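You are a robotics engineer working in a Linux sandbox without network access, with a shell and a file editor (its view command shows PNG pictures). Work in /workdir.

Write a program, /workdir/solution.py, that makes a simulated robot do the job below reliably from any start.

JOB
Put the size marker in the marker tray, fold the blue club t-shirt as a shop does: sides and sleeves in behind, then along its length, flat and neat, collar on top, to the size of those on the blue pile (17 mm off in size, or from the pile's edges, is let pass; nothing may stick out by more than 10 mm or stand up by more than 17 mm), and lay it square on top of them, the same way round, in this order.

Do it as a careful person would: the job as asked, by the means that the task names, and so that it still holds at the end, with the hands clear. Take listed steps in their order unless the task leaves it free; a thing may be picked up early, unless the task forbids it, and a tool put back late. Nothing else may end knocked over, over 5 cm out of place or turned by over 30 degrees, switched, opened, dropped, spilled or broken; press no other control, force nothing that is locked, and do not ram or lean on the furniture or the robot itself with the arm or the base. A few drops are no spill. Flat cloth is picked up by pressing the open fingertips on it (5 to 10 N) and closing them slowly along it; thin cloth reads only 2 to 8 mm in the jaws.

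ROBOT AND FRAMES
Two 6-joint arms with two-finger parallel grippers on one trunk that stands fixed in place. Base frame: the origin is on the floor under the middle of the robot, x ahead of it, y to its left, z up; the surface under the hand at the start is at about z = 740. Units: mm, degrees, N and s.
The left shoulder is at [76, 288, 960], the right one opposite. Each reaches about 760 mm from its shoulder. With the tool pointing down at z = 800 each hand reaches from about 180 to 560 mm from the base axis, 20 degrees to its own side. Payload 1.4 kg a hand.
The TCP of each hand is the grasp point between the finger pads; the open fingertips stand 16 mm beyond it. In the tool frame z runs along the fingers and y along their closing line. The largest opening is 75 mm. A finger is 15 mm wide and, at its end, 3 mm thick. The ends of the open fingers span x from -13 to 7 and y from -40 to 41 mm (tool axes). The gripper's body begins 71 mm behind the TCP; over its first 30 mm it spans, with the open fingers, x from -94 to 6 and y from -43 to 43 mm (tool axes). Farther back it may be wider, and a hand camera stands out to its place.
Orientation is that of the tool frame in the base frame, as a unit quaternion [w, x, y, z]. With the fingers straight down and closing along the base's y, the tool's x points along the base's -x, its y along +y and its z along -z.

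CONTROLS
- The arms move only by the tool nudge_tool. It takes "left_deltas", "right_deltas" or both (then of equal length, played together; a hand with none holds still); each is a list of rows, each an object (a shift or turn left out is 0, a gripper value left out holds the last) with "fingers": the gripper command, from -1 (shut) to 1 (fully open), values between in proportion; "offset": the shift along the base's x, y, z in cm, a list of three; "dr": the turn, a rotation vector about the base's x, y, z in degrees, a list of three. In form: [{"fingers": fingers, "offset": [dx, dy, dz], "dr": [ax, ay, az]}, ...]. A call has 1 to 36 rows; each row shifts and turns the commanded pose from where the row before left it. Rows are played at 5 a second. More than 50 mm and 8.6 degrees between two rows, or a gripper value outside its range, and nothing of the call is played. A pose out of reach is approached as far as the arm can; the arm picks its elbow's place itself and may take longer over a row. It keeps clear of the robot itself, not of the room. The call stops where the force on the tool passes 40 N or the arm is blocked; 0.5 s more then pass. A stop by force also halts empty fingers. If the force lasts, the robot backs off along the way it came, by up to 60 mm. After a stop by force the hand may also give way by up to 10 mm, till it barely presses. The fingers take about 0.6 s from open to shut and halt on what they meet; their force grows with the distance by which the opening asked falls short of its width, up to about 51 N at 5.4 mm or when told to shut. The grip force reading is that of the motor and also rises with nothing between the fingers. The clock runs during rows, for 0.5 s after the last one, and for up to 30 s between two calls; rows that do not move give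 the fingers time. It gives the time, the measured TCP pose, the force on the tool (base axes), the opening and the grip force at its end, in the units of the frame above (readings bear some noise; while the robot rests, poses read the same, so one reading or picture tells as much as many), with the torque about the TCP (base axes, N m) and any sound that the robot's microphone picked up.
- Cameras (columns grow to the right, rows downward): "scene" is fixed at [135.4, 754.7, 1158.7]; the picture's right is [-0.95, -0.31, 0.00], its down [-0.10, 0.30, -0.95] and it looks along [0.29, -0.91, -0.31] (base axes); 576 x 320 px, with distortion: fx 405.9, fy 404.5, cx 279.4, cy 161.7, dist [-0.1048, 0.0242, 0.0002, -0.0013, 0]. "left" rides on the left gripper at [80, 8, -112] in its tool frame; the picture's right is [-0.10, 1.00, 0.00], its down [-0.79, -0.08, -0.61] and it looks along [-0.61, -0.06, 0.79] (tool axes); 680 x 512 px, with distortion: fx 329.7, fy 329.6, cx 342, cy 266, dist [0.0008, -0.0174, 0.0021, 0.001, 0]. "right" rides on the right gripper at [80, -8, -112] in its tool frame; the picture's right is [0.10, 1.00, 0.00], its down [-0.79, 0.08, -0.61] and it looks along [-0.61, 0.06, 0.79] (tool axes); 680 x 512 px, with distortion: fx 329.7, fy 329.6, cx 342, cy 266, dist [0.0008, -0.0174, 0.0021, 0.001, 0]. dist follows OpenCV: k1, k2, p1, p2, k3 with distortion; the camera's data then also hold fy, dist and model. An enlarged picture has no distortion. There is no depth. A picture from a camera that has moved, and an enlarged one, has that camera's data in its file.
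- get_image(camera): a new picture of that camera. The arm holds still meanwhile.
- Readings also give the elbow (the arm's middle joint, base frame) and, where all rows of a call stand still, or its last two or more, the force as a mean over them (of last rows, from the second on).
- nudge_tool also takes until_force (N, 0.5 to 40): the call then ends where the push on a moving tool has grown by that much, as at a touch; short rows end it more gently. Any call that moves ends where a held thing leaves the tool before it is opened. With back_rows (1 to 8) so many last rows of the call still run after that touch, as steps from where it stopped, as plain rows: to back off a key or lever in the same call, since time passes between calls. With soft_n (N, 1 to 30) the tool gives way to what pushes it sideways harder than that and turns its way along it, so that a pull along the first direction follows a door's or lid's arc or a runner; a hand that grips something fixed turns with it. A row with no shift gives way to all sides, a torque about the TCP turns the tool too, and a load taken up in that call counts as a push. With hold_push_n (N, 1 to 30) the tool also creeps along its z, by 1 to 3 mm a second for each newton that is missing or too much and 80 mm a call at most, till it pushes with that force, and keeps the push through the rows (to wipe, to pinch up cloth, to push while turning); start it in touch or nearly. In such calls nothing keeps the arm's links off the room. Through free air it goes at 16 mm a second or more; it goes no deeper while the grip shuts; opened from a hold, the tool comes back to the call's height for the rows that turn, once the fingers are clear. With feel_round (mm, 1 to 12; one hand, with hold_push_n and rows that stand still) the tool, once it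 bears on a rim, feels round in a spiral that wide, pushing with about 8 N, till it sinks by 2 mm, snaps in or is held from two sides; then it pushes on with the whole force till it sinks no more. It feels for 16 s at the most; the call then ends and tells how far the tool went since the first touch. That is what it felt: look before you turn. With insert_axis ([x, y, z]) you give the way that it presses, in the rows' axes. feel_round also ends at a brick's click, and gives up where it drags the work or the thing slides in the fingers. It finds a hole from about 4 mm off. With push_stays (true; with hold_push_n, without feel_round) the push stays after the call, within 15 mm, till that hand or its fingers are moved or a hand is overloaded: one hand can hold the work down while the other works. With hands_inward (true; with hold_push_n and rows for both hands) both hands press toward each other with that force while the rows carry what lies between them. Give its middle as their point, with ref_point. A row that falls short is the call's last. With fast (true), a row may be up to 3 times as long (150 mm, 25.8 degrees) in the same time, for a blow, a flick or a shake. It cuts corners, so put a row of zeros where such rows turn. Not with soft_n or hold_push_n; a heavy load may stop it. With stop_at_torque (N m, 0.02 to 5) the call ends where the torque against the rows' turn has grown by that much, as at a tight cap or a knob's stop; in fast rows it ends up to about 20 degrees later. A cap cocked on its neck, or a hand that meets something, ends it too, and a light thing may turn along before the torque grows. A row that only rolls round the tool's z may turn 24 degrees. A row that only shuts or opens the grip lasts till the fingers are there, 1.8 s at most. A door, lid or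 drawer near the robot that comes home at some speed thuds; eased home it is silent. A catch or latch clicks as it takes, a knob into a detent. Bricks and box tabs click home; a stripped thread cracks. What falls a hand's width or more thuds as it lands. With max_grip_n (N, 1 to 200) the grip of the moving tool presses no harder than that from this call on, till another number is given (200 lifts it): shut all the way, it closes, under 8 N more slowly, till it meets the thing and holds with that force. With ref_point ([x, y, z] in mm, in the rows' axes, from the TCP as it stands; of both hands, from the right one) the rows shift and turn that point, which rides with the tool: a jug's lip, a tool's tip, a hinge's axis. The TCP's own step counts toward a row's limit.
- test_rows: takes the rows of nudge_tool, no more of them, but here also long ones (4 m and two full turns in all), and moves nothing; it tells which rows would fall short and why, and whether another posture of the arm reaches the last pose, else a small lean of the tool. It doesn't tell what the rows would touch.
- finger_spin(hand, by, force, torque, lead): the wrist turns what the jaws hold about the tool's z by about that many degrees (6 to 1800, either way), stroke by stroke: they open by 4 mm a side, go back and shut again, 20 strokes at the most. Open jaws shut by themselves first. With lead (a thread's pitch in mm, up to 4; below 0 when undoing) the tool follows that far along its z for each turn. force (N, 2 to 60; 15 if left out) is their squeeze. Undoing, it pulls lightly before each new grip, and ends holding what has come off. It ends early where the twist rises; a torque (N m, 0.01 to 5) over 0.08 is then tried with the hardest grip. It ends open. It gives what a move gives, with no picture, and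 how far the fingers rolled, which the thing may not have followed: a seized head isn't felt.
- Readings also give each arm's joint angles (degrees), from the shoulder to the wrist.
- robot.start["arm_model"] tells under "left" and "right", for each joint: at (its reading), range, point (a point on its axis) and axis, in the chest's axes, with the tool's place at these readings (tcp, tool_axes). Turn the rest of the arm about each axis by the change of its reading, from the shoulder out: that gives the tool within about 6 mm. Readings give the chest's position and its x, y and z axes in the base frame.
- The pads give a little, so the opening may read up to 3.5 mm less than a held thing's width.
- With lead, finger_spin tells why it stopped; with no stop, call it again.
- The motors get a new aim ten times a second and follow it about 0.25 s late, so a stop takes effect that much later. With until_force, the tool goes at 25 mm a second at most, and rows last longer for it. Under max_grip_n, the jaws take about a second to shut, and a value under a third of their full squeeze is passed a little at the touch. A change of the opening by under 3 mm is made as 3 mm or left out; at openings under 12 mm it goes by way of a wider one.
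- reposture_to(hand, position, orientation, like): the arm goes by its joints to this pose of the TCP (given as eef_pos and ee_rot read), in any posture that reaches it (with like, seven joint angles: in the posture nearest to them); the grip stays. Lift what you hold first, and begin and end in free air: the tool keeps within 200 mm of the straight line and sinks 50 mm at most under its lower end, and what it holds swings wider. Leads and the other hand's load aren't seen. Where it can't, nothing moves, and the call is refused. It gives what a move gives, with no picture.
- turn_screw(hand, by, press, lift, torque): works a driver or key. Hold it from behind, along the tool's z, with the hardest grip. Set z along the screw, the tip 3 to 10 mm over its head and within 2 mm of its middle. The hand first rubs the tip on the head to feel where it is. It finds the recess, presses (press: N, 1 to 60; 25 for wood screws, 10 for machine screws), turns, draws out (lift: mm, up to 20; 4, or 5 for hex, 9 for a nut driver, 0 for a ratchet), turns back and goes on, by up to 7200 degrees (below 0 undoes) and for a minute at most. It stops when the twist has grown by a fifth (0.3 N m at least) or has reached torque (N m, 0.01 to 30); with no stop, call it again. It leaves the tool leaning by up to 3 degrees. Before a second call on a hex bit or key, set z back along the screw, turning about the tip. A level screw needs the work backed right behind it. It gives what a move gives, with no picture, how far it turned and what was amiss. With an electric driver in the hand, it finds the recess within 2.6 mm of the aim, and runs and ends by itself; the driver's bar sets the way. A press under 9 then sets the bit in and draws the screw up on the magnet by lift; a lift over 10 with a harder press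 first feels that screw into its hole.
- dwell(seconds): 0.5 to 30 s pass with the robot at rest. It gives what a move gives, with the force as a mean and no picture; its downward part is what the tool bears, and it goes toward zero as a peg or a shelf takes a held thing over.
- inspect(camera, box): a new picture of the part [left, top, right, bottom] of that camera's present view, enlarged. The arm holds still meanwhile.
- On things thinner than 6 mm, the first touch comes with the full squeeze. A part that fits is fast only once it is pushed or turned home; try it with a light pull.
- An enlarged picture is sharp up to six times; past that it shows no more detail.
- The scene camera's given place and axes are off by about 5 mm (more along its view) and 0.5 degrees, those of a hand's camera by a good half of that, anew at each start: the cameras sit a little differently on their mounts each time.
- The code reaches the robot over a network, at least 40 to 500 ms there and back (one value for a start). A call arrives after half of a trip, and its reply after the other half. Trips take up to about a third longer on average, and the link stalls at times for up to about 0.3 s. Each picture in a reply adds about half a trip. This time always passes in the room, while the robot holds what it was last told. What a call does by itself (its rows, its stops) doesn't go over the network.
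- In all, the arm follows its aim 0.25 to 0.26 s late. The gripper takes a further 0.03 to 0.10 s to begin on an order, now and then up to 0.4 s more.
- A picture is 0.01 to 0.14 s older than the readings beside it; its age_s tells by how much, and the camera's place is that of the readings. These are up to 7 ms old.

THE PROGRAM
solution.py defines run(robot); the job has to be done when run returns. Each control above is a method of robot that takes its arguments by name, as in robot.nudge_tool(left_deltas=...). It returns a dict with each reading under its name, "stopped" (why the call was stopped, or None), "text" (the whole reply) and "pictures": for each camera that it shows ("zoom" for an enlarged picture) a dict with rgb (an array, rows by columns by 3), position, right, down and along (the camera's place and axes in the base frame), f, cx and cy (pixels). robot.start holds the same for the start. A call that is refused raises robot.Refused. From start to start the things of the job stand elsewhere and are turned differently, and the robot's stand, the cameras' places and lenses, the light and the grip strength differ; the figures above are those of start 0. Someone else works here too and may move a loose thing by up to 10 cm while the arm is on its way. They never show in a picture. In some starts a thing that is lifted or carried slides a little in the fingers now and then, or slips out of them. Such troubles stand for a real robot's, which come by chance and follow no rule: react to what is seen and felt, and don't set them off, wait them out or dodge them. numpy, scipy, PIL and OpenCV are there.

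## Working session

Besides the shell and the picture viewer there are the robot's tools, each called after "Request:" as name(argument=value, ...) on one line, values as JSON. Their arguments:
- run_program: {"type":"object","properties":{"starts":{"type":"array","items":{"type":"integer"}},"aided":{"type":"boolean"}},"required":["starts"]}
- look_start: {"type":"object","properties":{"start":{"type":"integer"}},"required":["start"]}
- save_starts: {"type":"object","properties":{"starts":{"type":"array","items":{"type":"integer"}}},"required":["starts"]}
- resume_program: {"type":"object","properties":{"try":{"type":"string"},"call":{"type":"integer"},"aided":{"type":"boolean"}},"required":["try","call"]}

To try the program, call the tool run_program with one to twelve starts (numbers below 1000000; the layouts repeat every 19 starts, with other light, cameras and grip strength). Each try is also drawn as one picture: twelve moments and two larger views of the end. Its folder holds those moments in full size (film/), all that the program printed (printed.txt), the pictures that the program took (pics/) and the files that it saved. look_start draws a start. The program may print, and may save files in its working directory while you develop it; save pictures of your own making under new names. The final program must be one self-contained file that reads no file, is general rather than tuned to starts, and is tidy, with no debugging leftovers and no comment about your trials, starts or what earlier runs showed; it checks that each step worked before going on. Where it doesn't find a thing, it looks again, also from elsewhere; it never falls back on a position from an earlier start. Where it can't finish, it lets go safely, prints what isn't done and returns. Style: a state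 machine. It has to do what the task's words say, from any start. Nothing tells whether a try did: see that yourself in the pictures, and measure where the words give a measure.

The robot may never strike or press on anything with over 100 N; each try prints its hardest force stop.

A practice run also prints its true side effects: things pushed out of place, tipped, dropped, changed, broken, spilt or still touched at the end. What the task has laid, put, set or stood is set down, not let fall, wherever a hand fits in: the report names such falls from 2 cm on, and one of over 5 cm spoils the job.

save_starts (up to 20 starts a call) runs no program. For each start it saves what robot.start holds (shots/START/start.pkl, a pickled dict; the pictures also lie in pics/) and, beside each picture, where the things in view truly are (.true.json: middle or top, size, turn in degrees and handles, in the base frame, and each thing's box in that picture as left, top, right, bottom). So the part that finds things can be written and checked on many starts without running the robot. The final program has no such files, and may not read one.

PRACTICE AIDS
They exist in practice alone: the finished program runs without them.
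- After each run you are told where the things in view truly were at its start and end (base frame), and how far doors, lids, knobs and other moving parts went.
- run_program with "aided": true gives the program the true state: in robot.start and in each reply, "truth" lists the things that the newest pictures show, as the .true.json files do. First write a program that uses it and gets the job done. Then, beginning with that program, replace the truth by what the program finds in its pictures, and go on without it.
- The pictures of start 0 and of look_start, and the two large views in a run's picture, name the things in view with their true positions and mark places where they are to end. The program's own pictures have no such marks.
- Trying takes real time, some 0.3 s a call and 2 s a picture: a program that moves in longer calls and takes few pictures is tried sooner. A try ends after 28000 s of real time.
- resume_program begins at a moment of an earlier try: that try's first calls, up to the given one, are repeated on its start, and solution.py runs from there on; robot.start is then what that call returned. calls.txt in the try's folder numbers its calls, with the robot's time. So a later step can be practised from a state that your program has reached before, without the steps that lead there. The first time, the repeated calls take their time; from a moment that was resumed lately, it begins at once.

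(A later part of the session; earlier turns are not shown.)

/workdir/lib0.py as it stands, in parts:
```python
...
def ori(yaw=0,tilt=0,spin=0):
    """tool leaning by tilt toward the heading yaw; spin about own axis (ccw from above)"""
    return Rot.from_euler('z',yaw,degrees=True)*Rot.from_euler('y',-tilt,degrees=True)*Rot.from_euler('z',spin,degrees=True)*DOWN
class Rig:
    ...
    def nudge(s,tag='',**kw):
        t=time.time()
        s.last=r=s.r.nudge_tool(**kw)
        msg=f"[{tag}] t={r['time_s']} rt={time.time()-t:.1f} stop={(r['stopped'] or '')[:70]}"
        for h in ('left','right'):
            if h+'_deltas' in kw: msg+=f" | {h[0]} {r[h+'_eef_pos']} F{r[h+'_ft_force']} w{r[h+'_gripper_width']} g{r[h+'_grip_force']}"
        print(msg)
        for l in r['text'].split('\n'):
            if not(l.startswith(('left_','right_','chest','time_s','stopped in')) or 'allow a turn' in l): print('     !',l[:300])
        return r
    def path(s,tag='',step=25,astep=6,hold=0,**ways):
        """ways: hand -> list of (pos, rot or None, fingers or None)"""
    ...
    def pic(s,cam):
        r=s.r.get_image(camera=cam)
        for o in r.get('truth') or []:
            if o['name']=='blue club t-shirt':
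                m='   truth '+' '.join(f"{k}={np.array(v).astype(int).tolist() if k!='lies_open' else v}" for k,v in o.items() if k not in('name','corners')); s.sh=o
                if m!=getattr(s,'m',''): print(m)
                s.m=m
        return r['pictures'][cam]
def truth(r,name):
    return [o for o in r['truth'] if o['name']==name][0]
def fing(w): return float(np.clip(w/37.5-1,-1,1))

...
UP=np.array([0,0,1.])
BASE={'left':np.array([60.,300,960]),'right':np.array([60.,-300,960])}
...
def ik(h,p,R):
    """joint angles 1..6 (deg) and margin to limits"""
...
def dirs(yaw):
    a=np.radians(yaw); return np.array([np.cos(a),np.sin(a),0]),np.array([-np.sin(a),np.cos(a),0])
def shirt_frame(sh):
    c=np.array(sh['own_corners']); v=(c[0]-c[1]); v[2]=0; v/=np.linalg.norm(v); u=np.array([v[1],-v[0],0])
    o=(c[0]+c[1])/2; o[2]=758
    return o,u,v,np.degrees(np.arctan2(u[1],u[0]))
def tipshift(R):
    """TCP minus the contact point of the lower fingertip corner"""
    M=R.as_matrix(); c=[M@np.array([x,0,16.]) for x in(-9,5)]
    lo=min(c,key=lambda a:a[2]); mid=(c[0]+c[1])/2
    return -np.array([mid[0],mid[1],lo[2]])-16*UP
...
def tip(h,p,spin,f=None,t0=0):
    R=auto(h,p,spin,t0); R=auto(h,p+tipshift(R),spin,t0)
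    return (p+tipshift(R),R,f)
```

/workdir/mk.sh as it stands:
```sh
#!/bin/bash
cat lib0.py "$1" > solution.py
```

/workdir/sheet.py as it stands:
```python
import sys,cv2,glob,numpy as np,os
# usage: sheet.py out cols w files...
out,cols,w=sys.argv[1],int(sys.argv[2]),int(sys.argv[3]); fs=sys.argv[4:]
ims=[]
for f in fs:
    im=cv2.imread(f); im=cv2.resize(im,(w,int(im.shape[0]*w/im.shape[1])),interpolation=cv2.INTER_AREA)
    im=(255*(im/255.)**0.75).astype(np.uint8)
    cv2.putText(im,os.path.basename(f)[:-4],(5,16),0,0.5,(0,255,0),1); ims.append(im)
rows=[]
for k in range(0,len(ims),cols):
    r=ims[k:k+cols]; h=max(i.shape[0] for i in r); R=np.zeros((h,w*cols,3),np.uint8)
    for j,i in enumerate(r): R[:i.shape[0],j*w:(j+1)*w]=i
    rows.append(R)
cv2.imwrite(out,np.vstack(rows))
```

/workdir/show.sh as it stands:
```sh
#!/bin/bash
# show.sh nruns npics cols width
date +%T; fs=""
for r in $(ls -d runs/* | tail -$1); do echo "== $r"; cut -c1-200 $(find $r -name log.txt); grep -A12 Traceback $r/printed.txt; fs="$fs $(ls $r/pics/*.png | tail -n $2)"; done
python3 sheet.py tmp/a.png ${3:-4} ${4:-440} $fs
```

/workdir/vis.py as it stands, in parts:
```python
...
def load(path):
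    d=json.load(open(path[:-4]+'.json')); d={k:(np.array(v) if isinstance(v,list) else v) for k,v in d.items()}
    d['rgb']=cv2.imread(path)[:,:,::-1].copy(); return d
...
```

View /workdir/tmp/a.png

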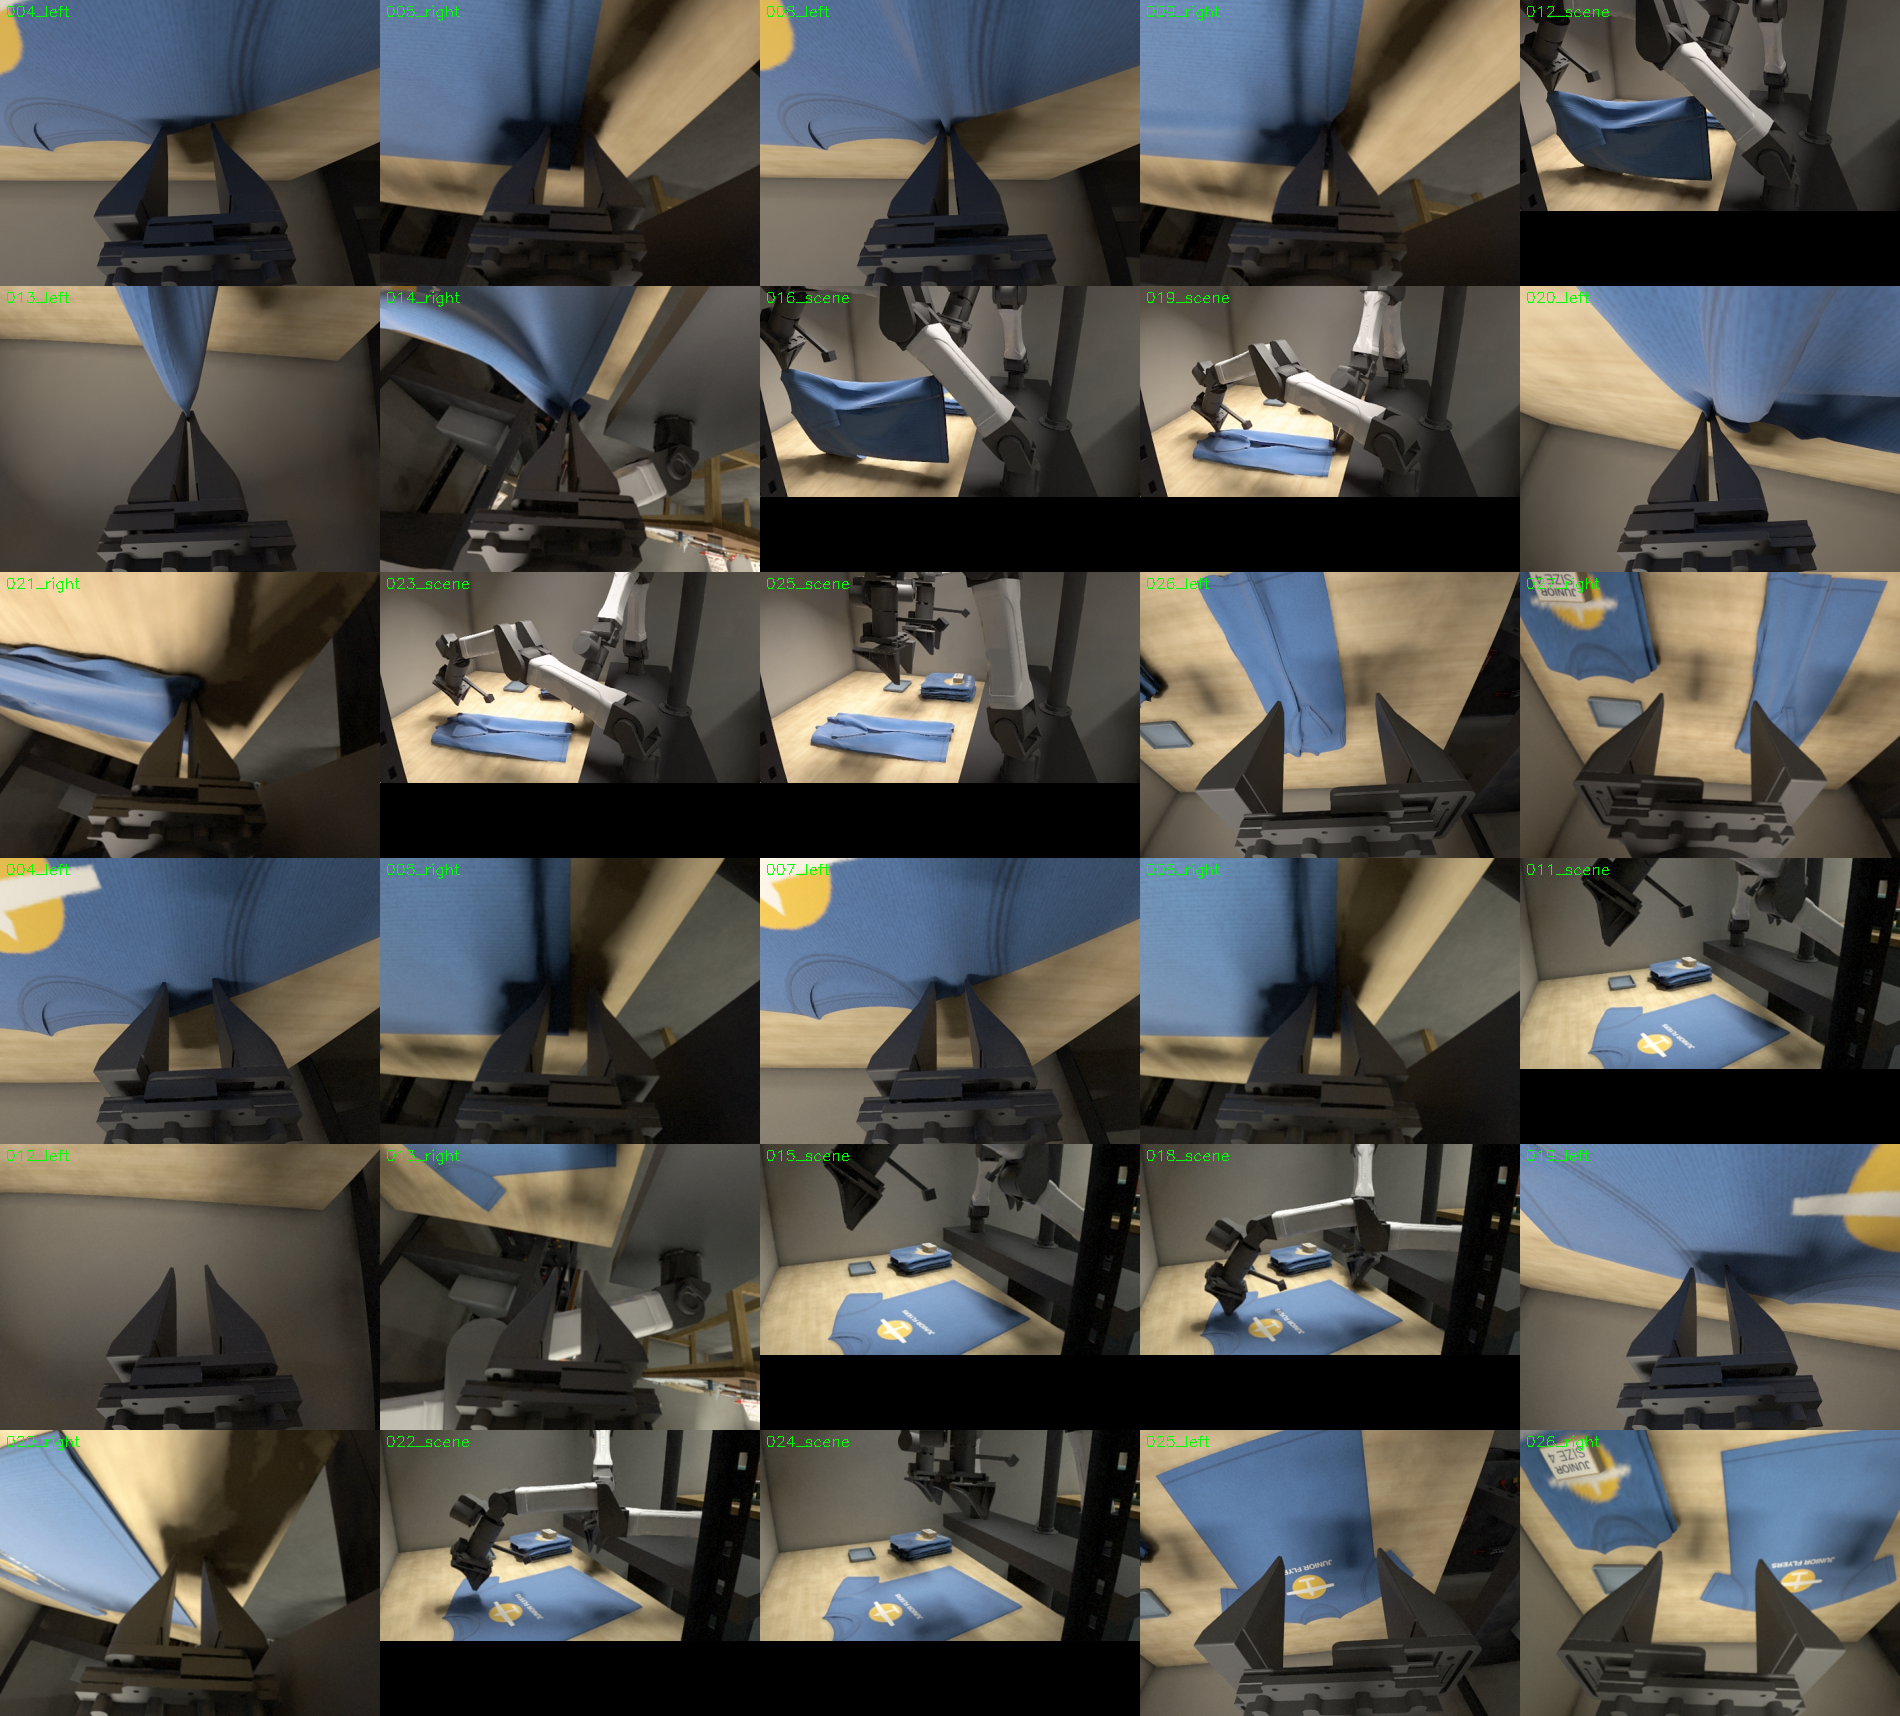

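```bash
cd /workdir && cat > dev.py <<'EOF'
import os,builtins
_cwd=os.getcwd(); os.chdir('/workdir/tmp'); exec(open('/workdir/lib0.py').read()); os.chdir(_cwd)
print=builtins.print
np.set_printoptions(precision=1,suppress=True,linewidth=160)
def chain(h,p,R):
    q,m=ik(h,p,R); phi,q2=np.radians(q[:2]); e=np.array([np.cos(phi),np.sin(phi),0]); M=R.as_matrix(); zt=M[:,2]
    S=BASE[h]+20*e; E=S+264*(np.sin(q2)*e+np.cos(q2)*UP); W=p-166.3*zt-44*M[:,0]
    pitch=np.arctan2(-zt[2],zt@e); l=np.cos(pitch)*e-np.sin(pitch)*UP
    return q,S,E,W-74*l,W
EOF
python3 -c "
from dev import *
for h,p,R in [('left',[642,232,796],ori(11,21)),('left',[635,238,760],ori(11,21)),('left',[670,230,760],ori(11.6,30)),('left',[670,230,760],ori(11.6,42)),('right',[273,142,760],ori(101,15)),('right',[231,150,767],ori(101,15))]:
    print(h,*chain(h,np.array(p,float),R))
"; ls runs/007_start17/film; python3 sheet.py tmp/a.png 3 600 runs/007_start17/film/0[1-3]*  runs/007_start15/film/0[2-4]*
```

```text
00_0s.png
01_6s.png
02_14s.png
03_14s.png
04_14s.png
05_16s.png
06_22s.png
07_23s.png
08_26s.png
09_26s.png
10_30s.png
11_31s.pngTraceback (most recent call last):
  File "<string>", line 4, in <module>
    print(h,*chain(h,np.array(p,float),R))
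             ~~~~~^^^^^^^^^^^^^^^^^^^^^^^
  File "/workdir/dev.py", line 6, in chain
    q,m=ik(h,p,R); phi,q2=np.radians(q[:2]); e=np.array([np.cos(phi),np.sin(phi),0]); M=R.as_matrix(); zt=M[:,2]
                                     ~^^^^
TypeError: 'NoneType' object is not subscriptable
```

View /workdir/tmp/a.png

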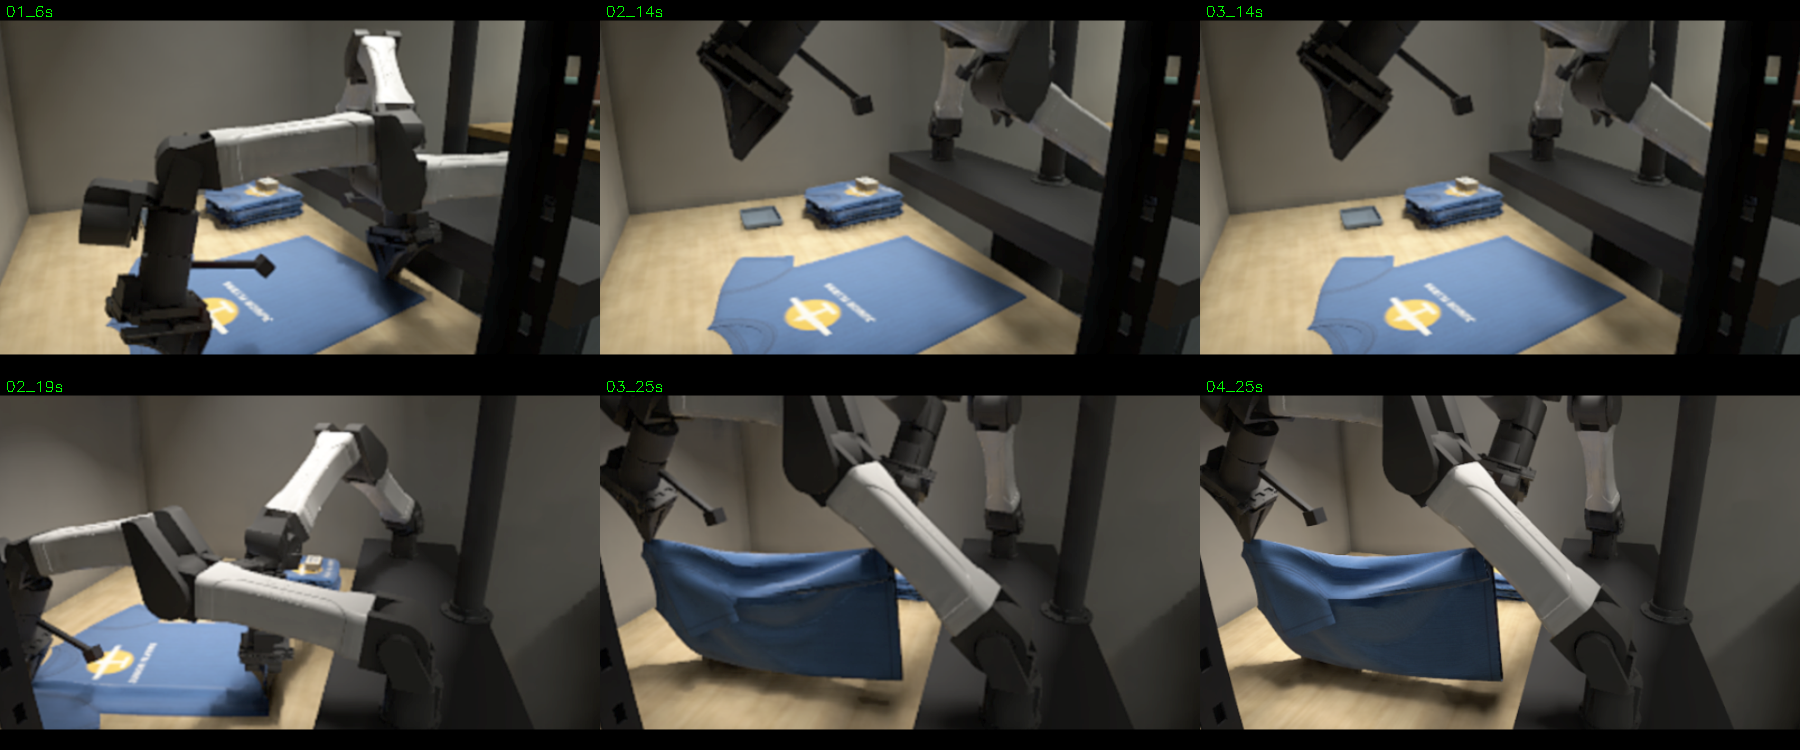

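```bash
cd /workdir
cat >> lib0.py <<'EOF'
def spheres(h,p,R):
    q,m=ik(h,p,R)
    if q is None: return None
    phi,q2=np.radians(q[:2]); e=np.array([np.cos(phi),np.sin(phi),0]); xt,yt,zt=R.as_matrix().T
    S=BASE[h]+20*e; E=S+264*(np.sin(q2)*e+np.cos(q2)*UP); W=p-166.3*zt-44*xt
    a=np.arctan2(-zt[2],zt@e); l=np.cos(a)*e-np.sin(a)*UP; k=np.sin(a)*e+np.cos(a)*UP; J=W-74*l
    b=q2-np.radians(q[2]-90); F=E+60*(np.sin(b)*e+np.cos(b)*UP)
    out=[]
    for A,B,r,n in[(S,E,42,7),(E,F,50,2),(F,J,38,7),(J,W,42,2),(W+45*k,W+70*k,42,2),(W,W+70*zt,34,3)]:
        out+=[np.r_[A+(B-A)*t,r] for t in np.linspace(0,1,n)]
    for x,y,z,r in[(80,0,-112,20),(40,0,-125,12),(-8,28,-86,18),(-8,-28,-86,18),(-80,28,-86,18),(-80,-28,-86,18),(-44,28,-86,18),(-44,-28,-86,18),(-80,0,-86,18),(-45,0,-50,22),(-18,0,-25,16),(-3,0,6,10)]:
        out.append(np.r_[p+x*xt+y*yt+z*zt,r])
    return np.array(out)
def gap(l,r):
    A,B=spheres('left',*l[:2]),spheres('right',*r[:2])
    if A is None or B is None: return -999
    return (np.linalg.norm(A[:,None,:3]-B[None,:,:3],axis=2)-A[:,None,3]-B[None,:,3]).min()
def posed(p,R): return p+tipshift(R),R
EOF
cat > t1.py <<'EOF'
from dev import *
import json
def tr(i,name):
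    for c in['scene','left','right']:
        for o in json.load(open(f'shots/{i}/pics/000_{c}.true.json'))['things']:
            if o['name']==name: return o
if __name__=='__main__':
  print('hit 17',gap((np.array([629,234,775.]),ori(11,24)),(np.array([233,152,765.]),ori(101,15,0))),'hit 15',gap((np.array([673,230,762.]),ori(11,32)),(np.array([273,142,760.]),ori(101,15,0))))
  for i in range(19):
    o,u,v,yaw=shirt_frame(tr(i,'blue club t-shirt'))
    row=[]
    for tl,trr,dy in[(42,42,0),(42,42,-12),(35,35,-12)]:
        l=posed(o+412*u+95*v,ori(yaw+dy,tl)); r=posed(o+8*u+95*v,ori(yaw+90,trr))
        row.append((round(ik('left',*l)[1]),round(ik('right',*r)[1]),round(gap(l,r))))
    print(i,round(yaw),(o+95*v)[:2],row)
EOF
python3 t1.py
```

```text
hit 17 7.472488924831708 hit 15 -0.9699817040794159
0 0 [273.2 225.5] [(43, 63, 49), (43, 63, 54), (25, 54, 14)]
1 5 [190.7 235.6] [(70, 67, 56), (70, 67, 58), (67, 61, 36)]
2 0 [180.2 226.5] [(71, 69, 48), (71, 69, 51), (68, 67, 28)]
3 -7 [266.2 246.8] [(46, 61, 31), (45, 61, 33), (28, 49, -1)]
4 9 [269.7 154.4] [(44, 62, 93), (46, 62, 103), (30, 67, 64)]
5 -1 [200.3 268.5] [(68, 61, 31), (68, 61, 33), (64, 49, 13)]
6 21 [213.2 174.4] [(70, 58, 125), (71, 58, 130), (68, 64, 104)]
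7 4 [239.4 209.7] [(59, 68, 72), (60, 68, 77), (47, 64, 48)]
8 8 [194.3 -51.5] [(34, 22, 155), (43, 22, 165), (27, 27, 160)]
9 -7 [282.8 228.2] [(35, 63, 24), (34, 63, 28), (7, 53, -26)]
10 6 [226.9 144.1] [(59, 65, 107), (61, 65, 113), (49, 71, 83)]
11 20 [228.7 124.7] [(66, 56, 143), (67, 56, 150), (62, 62, 132)]
12 7 [283.3 173.7] [(37, 63, 74), (39, 63, 84), (19, 66, 39)]
13 4 [213.2 143.8] [(63, 63, 105), (64, 63, 111), (54, 70, 82)]
14 10 [285.5 106.5] [(29, 58, 102), (34, 58, 116), (8, 64, 69)]
15 12 [260.4 146.1] [(50, 60, 110), (53, 60, 120), (39, 65, 86)]
16 1 [245.6 257.5] [(57, 57, 45), (57, 57, 48), (44, 45, 20)]
17 11 [224.5 158.3] [(64, 64, 112), (65, 64, 119), (56, 68, 90)]
18 5 [232.2 174.6] [(60, 68, 90), (61, 68, 96), (49, 71, 67)]
```

```bash
cd /workdir && cat >> lib0.py <<'EOF'
def pinch2(g,ws,push=7,n=3,wait=1):
    rows=lambda w:[{'fingers':fing(w)}]*wait+[{'fingers':fing(x)} for x in np.linspace(w,0,n+1)[1:]]
    return g.nudge('pinch',**{h+'_deltas':rows(w) for h,w in ws.items()},hold_push_n=push)
def both(g,tag,ws,**kw):
    gs=[round(gap(*w)) for w in ws]
    if min(gs)<30: print('   gaps',gs)
    return g.path(tag,left=[w[0] for w in ws],right=[w[1] for w in ws],**kw)
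def look(g):
    g.path('away',left=[((330,200,985),ori(0,8),1)],right=[((330,-60,985),ori(0,8),1)],step=45,astep=8)
    g.pic('scene');g.pic('left');g.pic('right')
EOF
sed -i "s/or 'allow a turn' in l/or 'allow a turn' in l or 'stops so far' in l/; s/,l\[:300\])/,l[:160])/" lib0.py
cat > e6.py <<'EOF'
def run(robot):
    g=Rig(robot)
    o,u,v,yaw=shirt_frame(truth(robot.start,'blue club t-shirt'))
    w=36
    SL,SH=408,8
    pl,Rl=posed(o+SL*u+95*v,ori(yaw,40)); pr,Rr=posed(o+SH*u+95*v,ori(yaw+90,38))
    both(g,'above',[((pl+60*UP-30*u,Rl,fing(w)),(pr+50*UP-30*v,Rr,fing(30)))],step=40,astep=8)
    g.path('near',step=15,left=[(pl+8*UP,Rl)],right=[(pr+8*UP,Rr)])
    g.path('near',step=15,left=[(pl+5*UP,Rl)],right=[(pr+5*UP,Rr)])
    g.pic('left');g.pic('right')
    pinch2(g,dict(left=w,right=30))
    g.pic('left');g.pic('right')
    span=SL-SH
    def way(c,yw,f=None,tr=30,tl=25):
        a,b=dirs(yw); c=np.array(c,float)
        return tip('left',c+a*span/2,yw,f,t0=tl),tip('right',c-a*span/2,yw+90,f,t0=tr)
    c0=o+(SL+SH)/2*u+95*v
    A=35; a,b=dirs(A); C=np.array([465,95,758.]); E=C-95*b+((SL+SH)/2-225)*a
    both(g,'up',[way(c0+50*UP-25*v,yaw+2,-1,tr=40,tl=40),way(c0+170*UP-70*v-50*u,yaw+15,tr=40,tl=40),way(E+230*b+300*UP,A+5),way(E+300*b+30*a+390*UP,A+12)],step=25)
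    g.pic('scene')
    both(g,'lay',[way(E+s*b+z*UP+d*a,A+dy) for s,z,d,dy in [(295,340,20,10),(260,270,5,5),(200,195,0,0),(130,125,0,0)]],step=20)
    g.pic('scene')
    both(g,'lay',[way(E+s*b+z*UP,A) for s,z in [(60,60),(10,18),(0,10)]],step=15)
    g.pic('scene');g.pic('left');g.pic('right')
    both(g,'open',[way(E+10*UP,A,fing(25))]*2+[way(E-8*b+25*UP,A),way(E-10*b+70*UP,A)],step=12)
    look(g)
EOF
./mk.sh e6.py
```

```text
(no output)
```

Request:
run_program(starts=[15,17], aided=true)

```text
start 15: the program ran to its end; ended at 42 s after 21 calls; force stops 0; side effects: none; picture: runs/008_start15/film.png
truly, at the start (base frame, mm): size marker middle [282.0, -316.0, 812.0], turned -88.0 degrees; tray top [555.0, -325.0, 744.0], turned -90.0 degrees; blue club t-shirt middle [506.0, 99.0, 742.0], its own corners (two of the hem, then the upper outer ends) [[246.0, 216.0, 742.0], [313.0, -110.0, 742.0], [669.0, -125.0, 743.0], [568.0, 369.0, 743.0]], the middle of its top edge [705.0, 140.0, 742.0], 100% lying open; folded club t-shirt middle [327.0, -315.0, 792.0], turned -88.0 degrees; folded club t-shirt middle [335.0, -307.0, 771.0], turned -86.0 degrees; folded club t-shirt middle [329.0, -316.0, 750.0], turned -89.0 degrees; marker tray middle [555.0, -325.0, 748.0], turned -90.0 degrees
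truly, at the end (base frame, mm): size marker middle [282.0, -316.0, 812.0], turned -88.0 degrees; tray top [555.0, -325.0, 744.0], turned -90.0 degrees; blue club t-shirt middle [473.0, 119.0, 747.0], its own corners (two of the hem, then the upper outer ends) [[316.0, -47.0, 744.0], [268.0, 82.0, 742.0], [457.0, 287.0, 741.0], [541.0, 195.0, 776.0]], the middle of its top edge [643.0, 193.0, 742.0], 72% lying open; folded club t-shirt middle [327.0, -315.0, 792.0], turned -88.0 degrees; folded club t-shirt middle [335.0, -307.0, 771.0], turned -86.0 degrees; folded club t-shirt middle [329.0, -316.0, 750.0], turned -89.0 degrees; marker tray middle [555.0, -325.0, 748.0], turned -90.0 degrees

start 17: the program ran to its end; ended at 41 s after 21 calls; force stops 1, the hardest at 53 N; side effects: none; picture: runs/008_start17/film.png
truly, at the start (base frame, mm): size marker middle [289.0, -290.0, 812.0], turned -82.0 degrees; tray top [555.0, -325.0, 744.0], turned -90.0 degrees; blue club t-shirt middle [470.0, 109.0, 742.0], its own corners (two of the hem, then the upper outer ends) [[211.0, 228.0, 742.0], [274.0, -98.0, 742.0], [631.0, -117.0, 743.0], [534.0, 378.0, 743.0]], the middle of its top edge [669.0, 148.0, 742.0], 100% lying open; folded club t-shirt middle [334.0, -285.0, 792.0], turned -82.0 degrees; folded club t-shirt middle [340.0, -274.0, 771.0], turned -81.0 degrees; folded club t-shirt middle [336.0, -282.0, 750.0], turned -84.0 degrees; marker tray middle [555.0, -325.0, 748.0], turned -90.0 degrees
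truly, at the end (base frame, mm): size marker middle [289.0, -290.0, 812.0], turned -82.0 degrees; tray top [555.0, -325.0, 744.0], turned -90.0 degrees; blue club t-shirt middle [542.0, 254.0, 754.0], its own corners (two of the hem, then the upper outer ends) [[416.0, 395.0, 753.0], [525.0, 203.0, 742.0], [548.0, 396.0, 741.0], [565.0, 237.0, 783.0]], the middle of its top edge [696.0, 192.0, 742.0], 40% lying open; folded club t-shirt middle [334.0, -285.0, 792.0], turned -82.0 degrees; folded club t-shirt middle [340.0, -274.0, 771.0], turned -81.0 degrees; folded club t-shirt middle [336.0, -282.0, 750.0], turned -84.0 degrees; marker tray middle [555.0, -325.0, 748.0], turned -90.0 degrees
```

```bash
cd /workdir && ./show.sh 2 12 6 320
```

```text
23:50:25
== runs/008_start15
[above] t=3.6 rt=3.3 stop= | l [617.4, 218.8, 817.1] F[-1.6, 0.2, 1.3] w36.0 g0.1 | r [277.0, 102.1, 806.1] F[-1.6, -2.5, 0.4] w29.5 g0.0
[near] t=5.5 rt=3.5 stop= | l [647.0, 227.3, 766.1] F[-4.6, 0.4, 0.9] w36.0 g0.1 | r [270.6, 138.9, 767.7] F[-1.4, -2.1, 0.1] w29.5 g0.0
[near] t=6.7 rt=7.4 stop= | l [649.9, 226.4, 764.8] F[-6.0, 0.9, 2.1] w36.0 g0.0 | r [270.4, 138.8, 764.9] F[0.4, -1.2, 1.3] w29.5 g0.0
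   truth centre=[507, 99, 742] top_z=748 own_corners=[[247, 217, 742], [313, -110, 743], [669, -125, 742], [570, 369, 742]] lies_open=1.0 neck=[706, 139, 742]
[pinch] t=15.1 rt=53.8 stop= | l [665.1, 226.2, 762.6] F[-5.4, 0.4, 7.9] w2.9 g50.5 | r [275.0, 156.9, 759.8] F[0.9, -3.3, 8.9] w2.3 g17.8
   truth centre=[516, 108, 743] top_z=756 own_corners=[[264, 233, 742], [313, -89, 742], [670, -117, 743], [600, 357, 742]] lies_open=1.0 neck=[714, 147, 742]
[up] t=22.3 rt=49.9 stop= | l [480.4, 414.2, 1133.6] F[2.5, 0.2, 1.3] w2.7 g49.3 | r [214.7, 109.0, 1139.9] F[0.1, -2.4, -1.7] w2.1 g16.5
   truth centre=[368, 272, 1004] top_z=1133 own_corners=[[210, 119, 1049], [196, 108, 897], [453, 319, 782], [432, 388, 981]] lies_open=0.17 neck=[501, 422, 1020]
[lay] t=27.6 rt=26.9 stop= | l [579.8, 228.8, 886.4] F[-5.5, 0.7, 0.6] w2.7 g50.0 | r [261.0, -13.3, 878.3] F[-0.7, -0.3, 0.7] w1.8 g15.1
   truth centre=[432, 170, 781] top_z=884 own_corners=[[263, 18, 790], [243, 108, 742], [457, 293, 741], [491, 269, 769]] lies_open=0.47 neck=[597, 228, 775]
[lay] t=31.7 rt=24.5 stop= | l [659.5, 123.5, 766.2] F[3.2, -0.9, 4.7] w2.7 g50.0 | r [336.5, -112.1, 765.6] F[0.2, 1.3, 1.1] w1.8 g15.0
   truth centre=[473, 119, 748] top_z=779 own_corners=[[316, -47, 744], [268, 82, 742], [457, 287, 741], [543, 192, 779]] lies_open=0.71 neck=[643, 191, 742]
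[open] t=35.8 rt=15.1 stop= | l [672.3, 114.0, 824.8] F[1.1, 0.0, -1.8] w24.7 g0.0 | r [345.0, -119.4, 825.1] F[-0.5, 0.8, -1.8] w24.8 g0.0
[away] t=39.9 rt=5.2 stop= | l [331.8, 199.3, 987.7] F[2.5, -1.0, 1.4] w75.0 g0.1 | r [332.4, -62.2, 986.0] F[-2.4, -2.3, -0.8] w75.0 g0.2
   truth centre=[473, 119, 747] top_z=776 own_corners=[[316, -47, 744], [268, 82, 742], [457, 287, 741], [541, 195, 776]] lies_open=0.72 neck=[643, 193, 742]
== runs/008_start17
[above] t=3.5 rt=3.6 stop= | l [577.9, 227.6, 815.8] F[-3.3, 1.1, 0.5] w35.9 g0.1 | r [240.3, 113.7, 808.5] F[-0.6, -1.7, 0.9] w30.0 g0.1
[near] t=5.3 rt=4.7 stop= | l [623.6, 231.9, 774.6] F[-5.4, -0.1, 8.2] w35.9 g0.0 | r [232.8, 151.8, 765.5] F[-0.8, -1.9, 1.5] w30.0 g0.2
[near] t=6.7 rt=10.3 stop= | l [626.1, 231.5, 772.9] F[-5.4, 0.0, 11.9] w35.9 g0.0 | r [235.4, 152.6, 764.6] F[0.0, 0.5, 1.9] w30.0 g0.7
   truth centre=[484, 113, 742] top_z=749 own_corners=[[229, 240, 742], [282, -87, 743], [632, -117, 741], [555, 379, 742]] lies_open=1.0 neck=[684, 145, 742]
[pinch] t=14.5 rt=49.4 stop= | l [627.8, 230.8, 773.9] F[-0.6, -0.8, 10.3] w3.5 g15.7 | r [238.1, 158.0, 760.5] F[-0.3, -6.1, 9.5] w0.0 g39.2
   truth centre=[491, 122, 743] top_z=759 own_corners=[[243, 253, 742], [288, -74, 742], [644, -103, 742], [574, 368, 742]] lies_open=1.0 neck=[685, 161, 742]
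[up] t=21.4 rt=48.6 stop= | l [464.9, 419.5, 1126.7] F[3.1, 1.5, 1.1] w3.1 g14.7 | r [217.4, 115.9, 1144.0] F[-0.1, -3.1, -3.8] w0.0 g39.2
   truth centre=[464, 384, 893] top_z=1105 own_corners=[[392, 447, 741], [500, 231, 742], [489, 427, 767], [463, 428, 955]] lies_open=0.22 neck=[463, 452, 1015]
[lay] t=26.4 rt=28.6 stop= | l [582.9, 228.9, 884.9] F[-4.8, 0.1, -1.4] w3.1 g14.9 | r [260.2, -14.9, 878.2] F[-1.1, 1.2, 0.1] w0.0 g39.1
   truth centre=[504, 303, 772] top_z=868 own_corners=[[392, 444, 742], [500, 231, 742], [508, 408, 751], [543, 308, 791]] lies_open=0.24 neck=[558, 279, 810]
[lay] t=31.8 rt=41.6 stop=stopped in row 13 (left hand): the force on the tool passed its limit  | l [672.0, 127.9, 801.9] F[-0.6, 0.7, -1.0] w3.1 g14.5 | r [328.0, -100.6, 777.0] F[-1.4, -0.6, -1.3] 
   truth centre=[540, 256, 755] top_z=789 own_corners=[[416, 395, 753], [525, 203, 742], [534, 395, 741], [563, 239, 785]] lies_open=0.38 neck=[688, 200, 742]
   truth centre=[540, 256, 755] top_z=789 own_corners=[[416, 395, 753], [525, 203, 742], [534, 395, 741], [563, 239, 785]] lies_open=0.38 neck=[688, 201, 742]
[open] t=36.0 rt=23.6 stop= | l [661.4, 115.8, 815.9] F[5.5, -1.7, -1.1] w25.4 g0.0 | r [342.3, -121.9, 824.5] F[-0.2, 0.1, -1.9] w25.0 g0.1
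[away] t=40.0 rt=4.0 stop= | l [332.0, 196.6, 989.0] F[2.5, 0.5, 0.9] w74.9 g0.1 | r [332.3, -60.5, 986.3] F[-2.5, -0.8, -1.6] w74.9 g0.0
   truth centre=[542, 254, 754] top_z=788 own_corners=[[416, 395, 753], [525, 203, 742], [548, 396, 741], [565, 237, 783]] lies_open=0.4 neck=[696, 192, 742]
```

View /workdir/tmp/a.png

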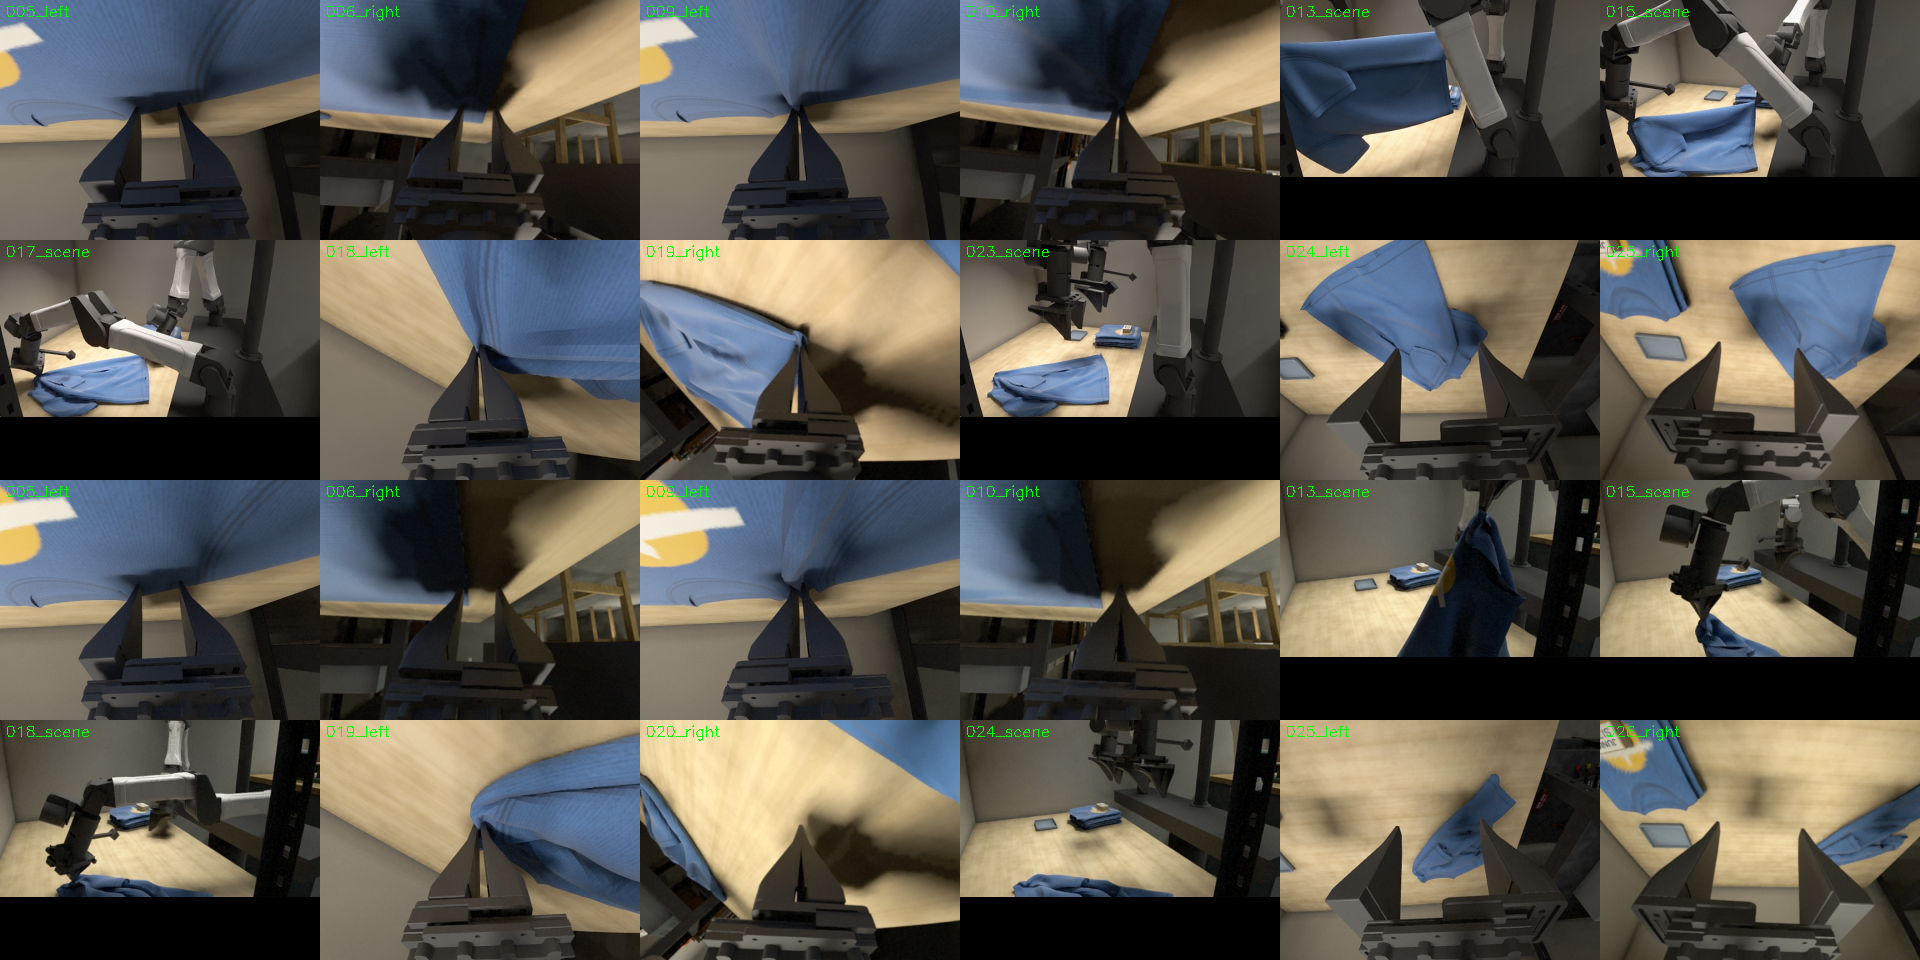

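```bash
cd /workdir && python3 sheet.py tmp/a.png 3 600 runs/007_start17/pics/004_left.png runs/007_start17/pics/007_left.png runs/008_start17/pics/019_left.png; cat runs/007_start17/pics/004_left.json; echo;  cat runs/007_start17/pics/007_left.json; echo; cat runs/008_start17/pics/019_left.json; echo; cat runs/007_start15/pics/004_left.json; grep -n "leant" -B1 runs/008_start17/log.txt
```

```text
{"position": [528.3, 219.9, 869.1], "right": [-0.0989, 0.9951, -0.0036], "down": [0.4329, 0.0463, 0.9002], "along": [0.896, 0.0874, -0.4353], "f": 329.7, "cx": 342.0, "cy": 266.0, "fy": 329.6, "dist": [0.0008, -0.0174, 0.0021, 0.001, 0], "model": "radial", "age_s": 0.109}
{"position": [517.2, 221.1, 850.8], "right": [-0.0989, 0.995, 0.0155], "down": [0.4978, 0.0359, 0.8666], "along": [0.8616, 0.0934, -0.4989], "f": 329.7, "cx": 342.0, "cy": 266.0, "fy": 329.6, "dist": [0.0008, -0.0174, 0.0021, 0.001, 0], "model": "radial", "age_s": 0.094}
{"position": [546.9, 106.5, 858.8], "right": [-0.3997, 0.8216, -0.4063], "down": [0.3094, 0.5382, 0.7839], "along": [0.8628, 0.1875, -0.4693], "f": 329.7, "cx": 342.0, "cy": 266.0, "fy": 329.6, "dist": [0.0008, -0.0174, 0.0021, 0.001, 0], "model": "radial", "age_s": 0.091}
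{"position": [537.6, 208.1, 822.9], "right": [-0.114, 0.9923, 0.0496], "down": [0.369, -0.004, 0.9294], "along": [0.9224, 0.1243, -0.3656], "f": 329.7, "cx": 342.0, "cy": 266.0, "fy": 329.6, "dist": [0.0008, -0.0174, 0.0021, 0.001, 0], "model": "radial", "age_s": 0.047}
```

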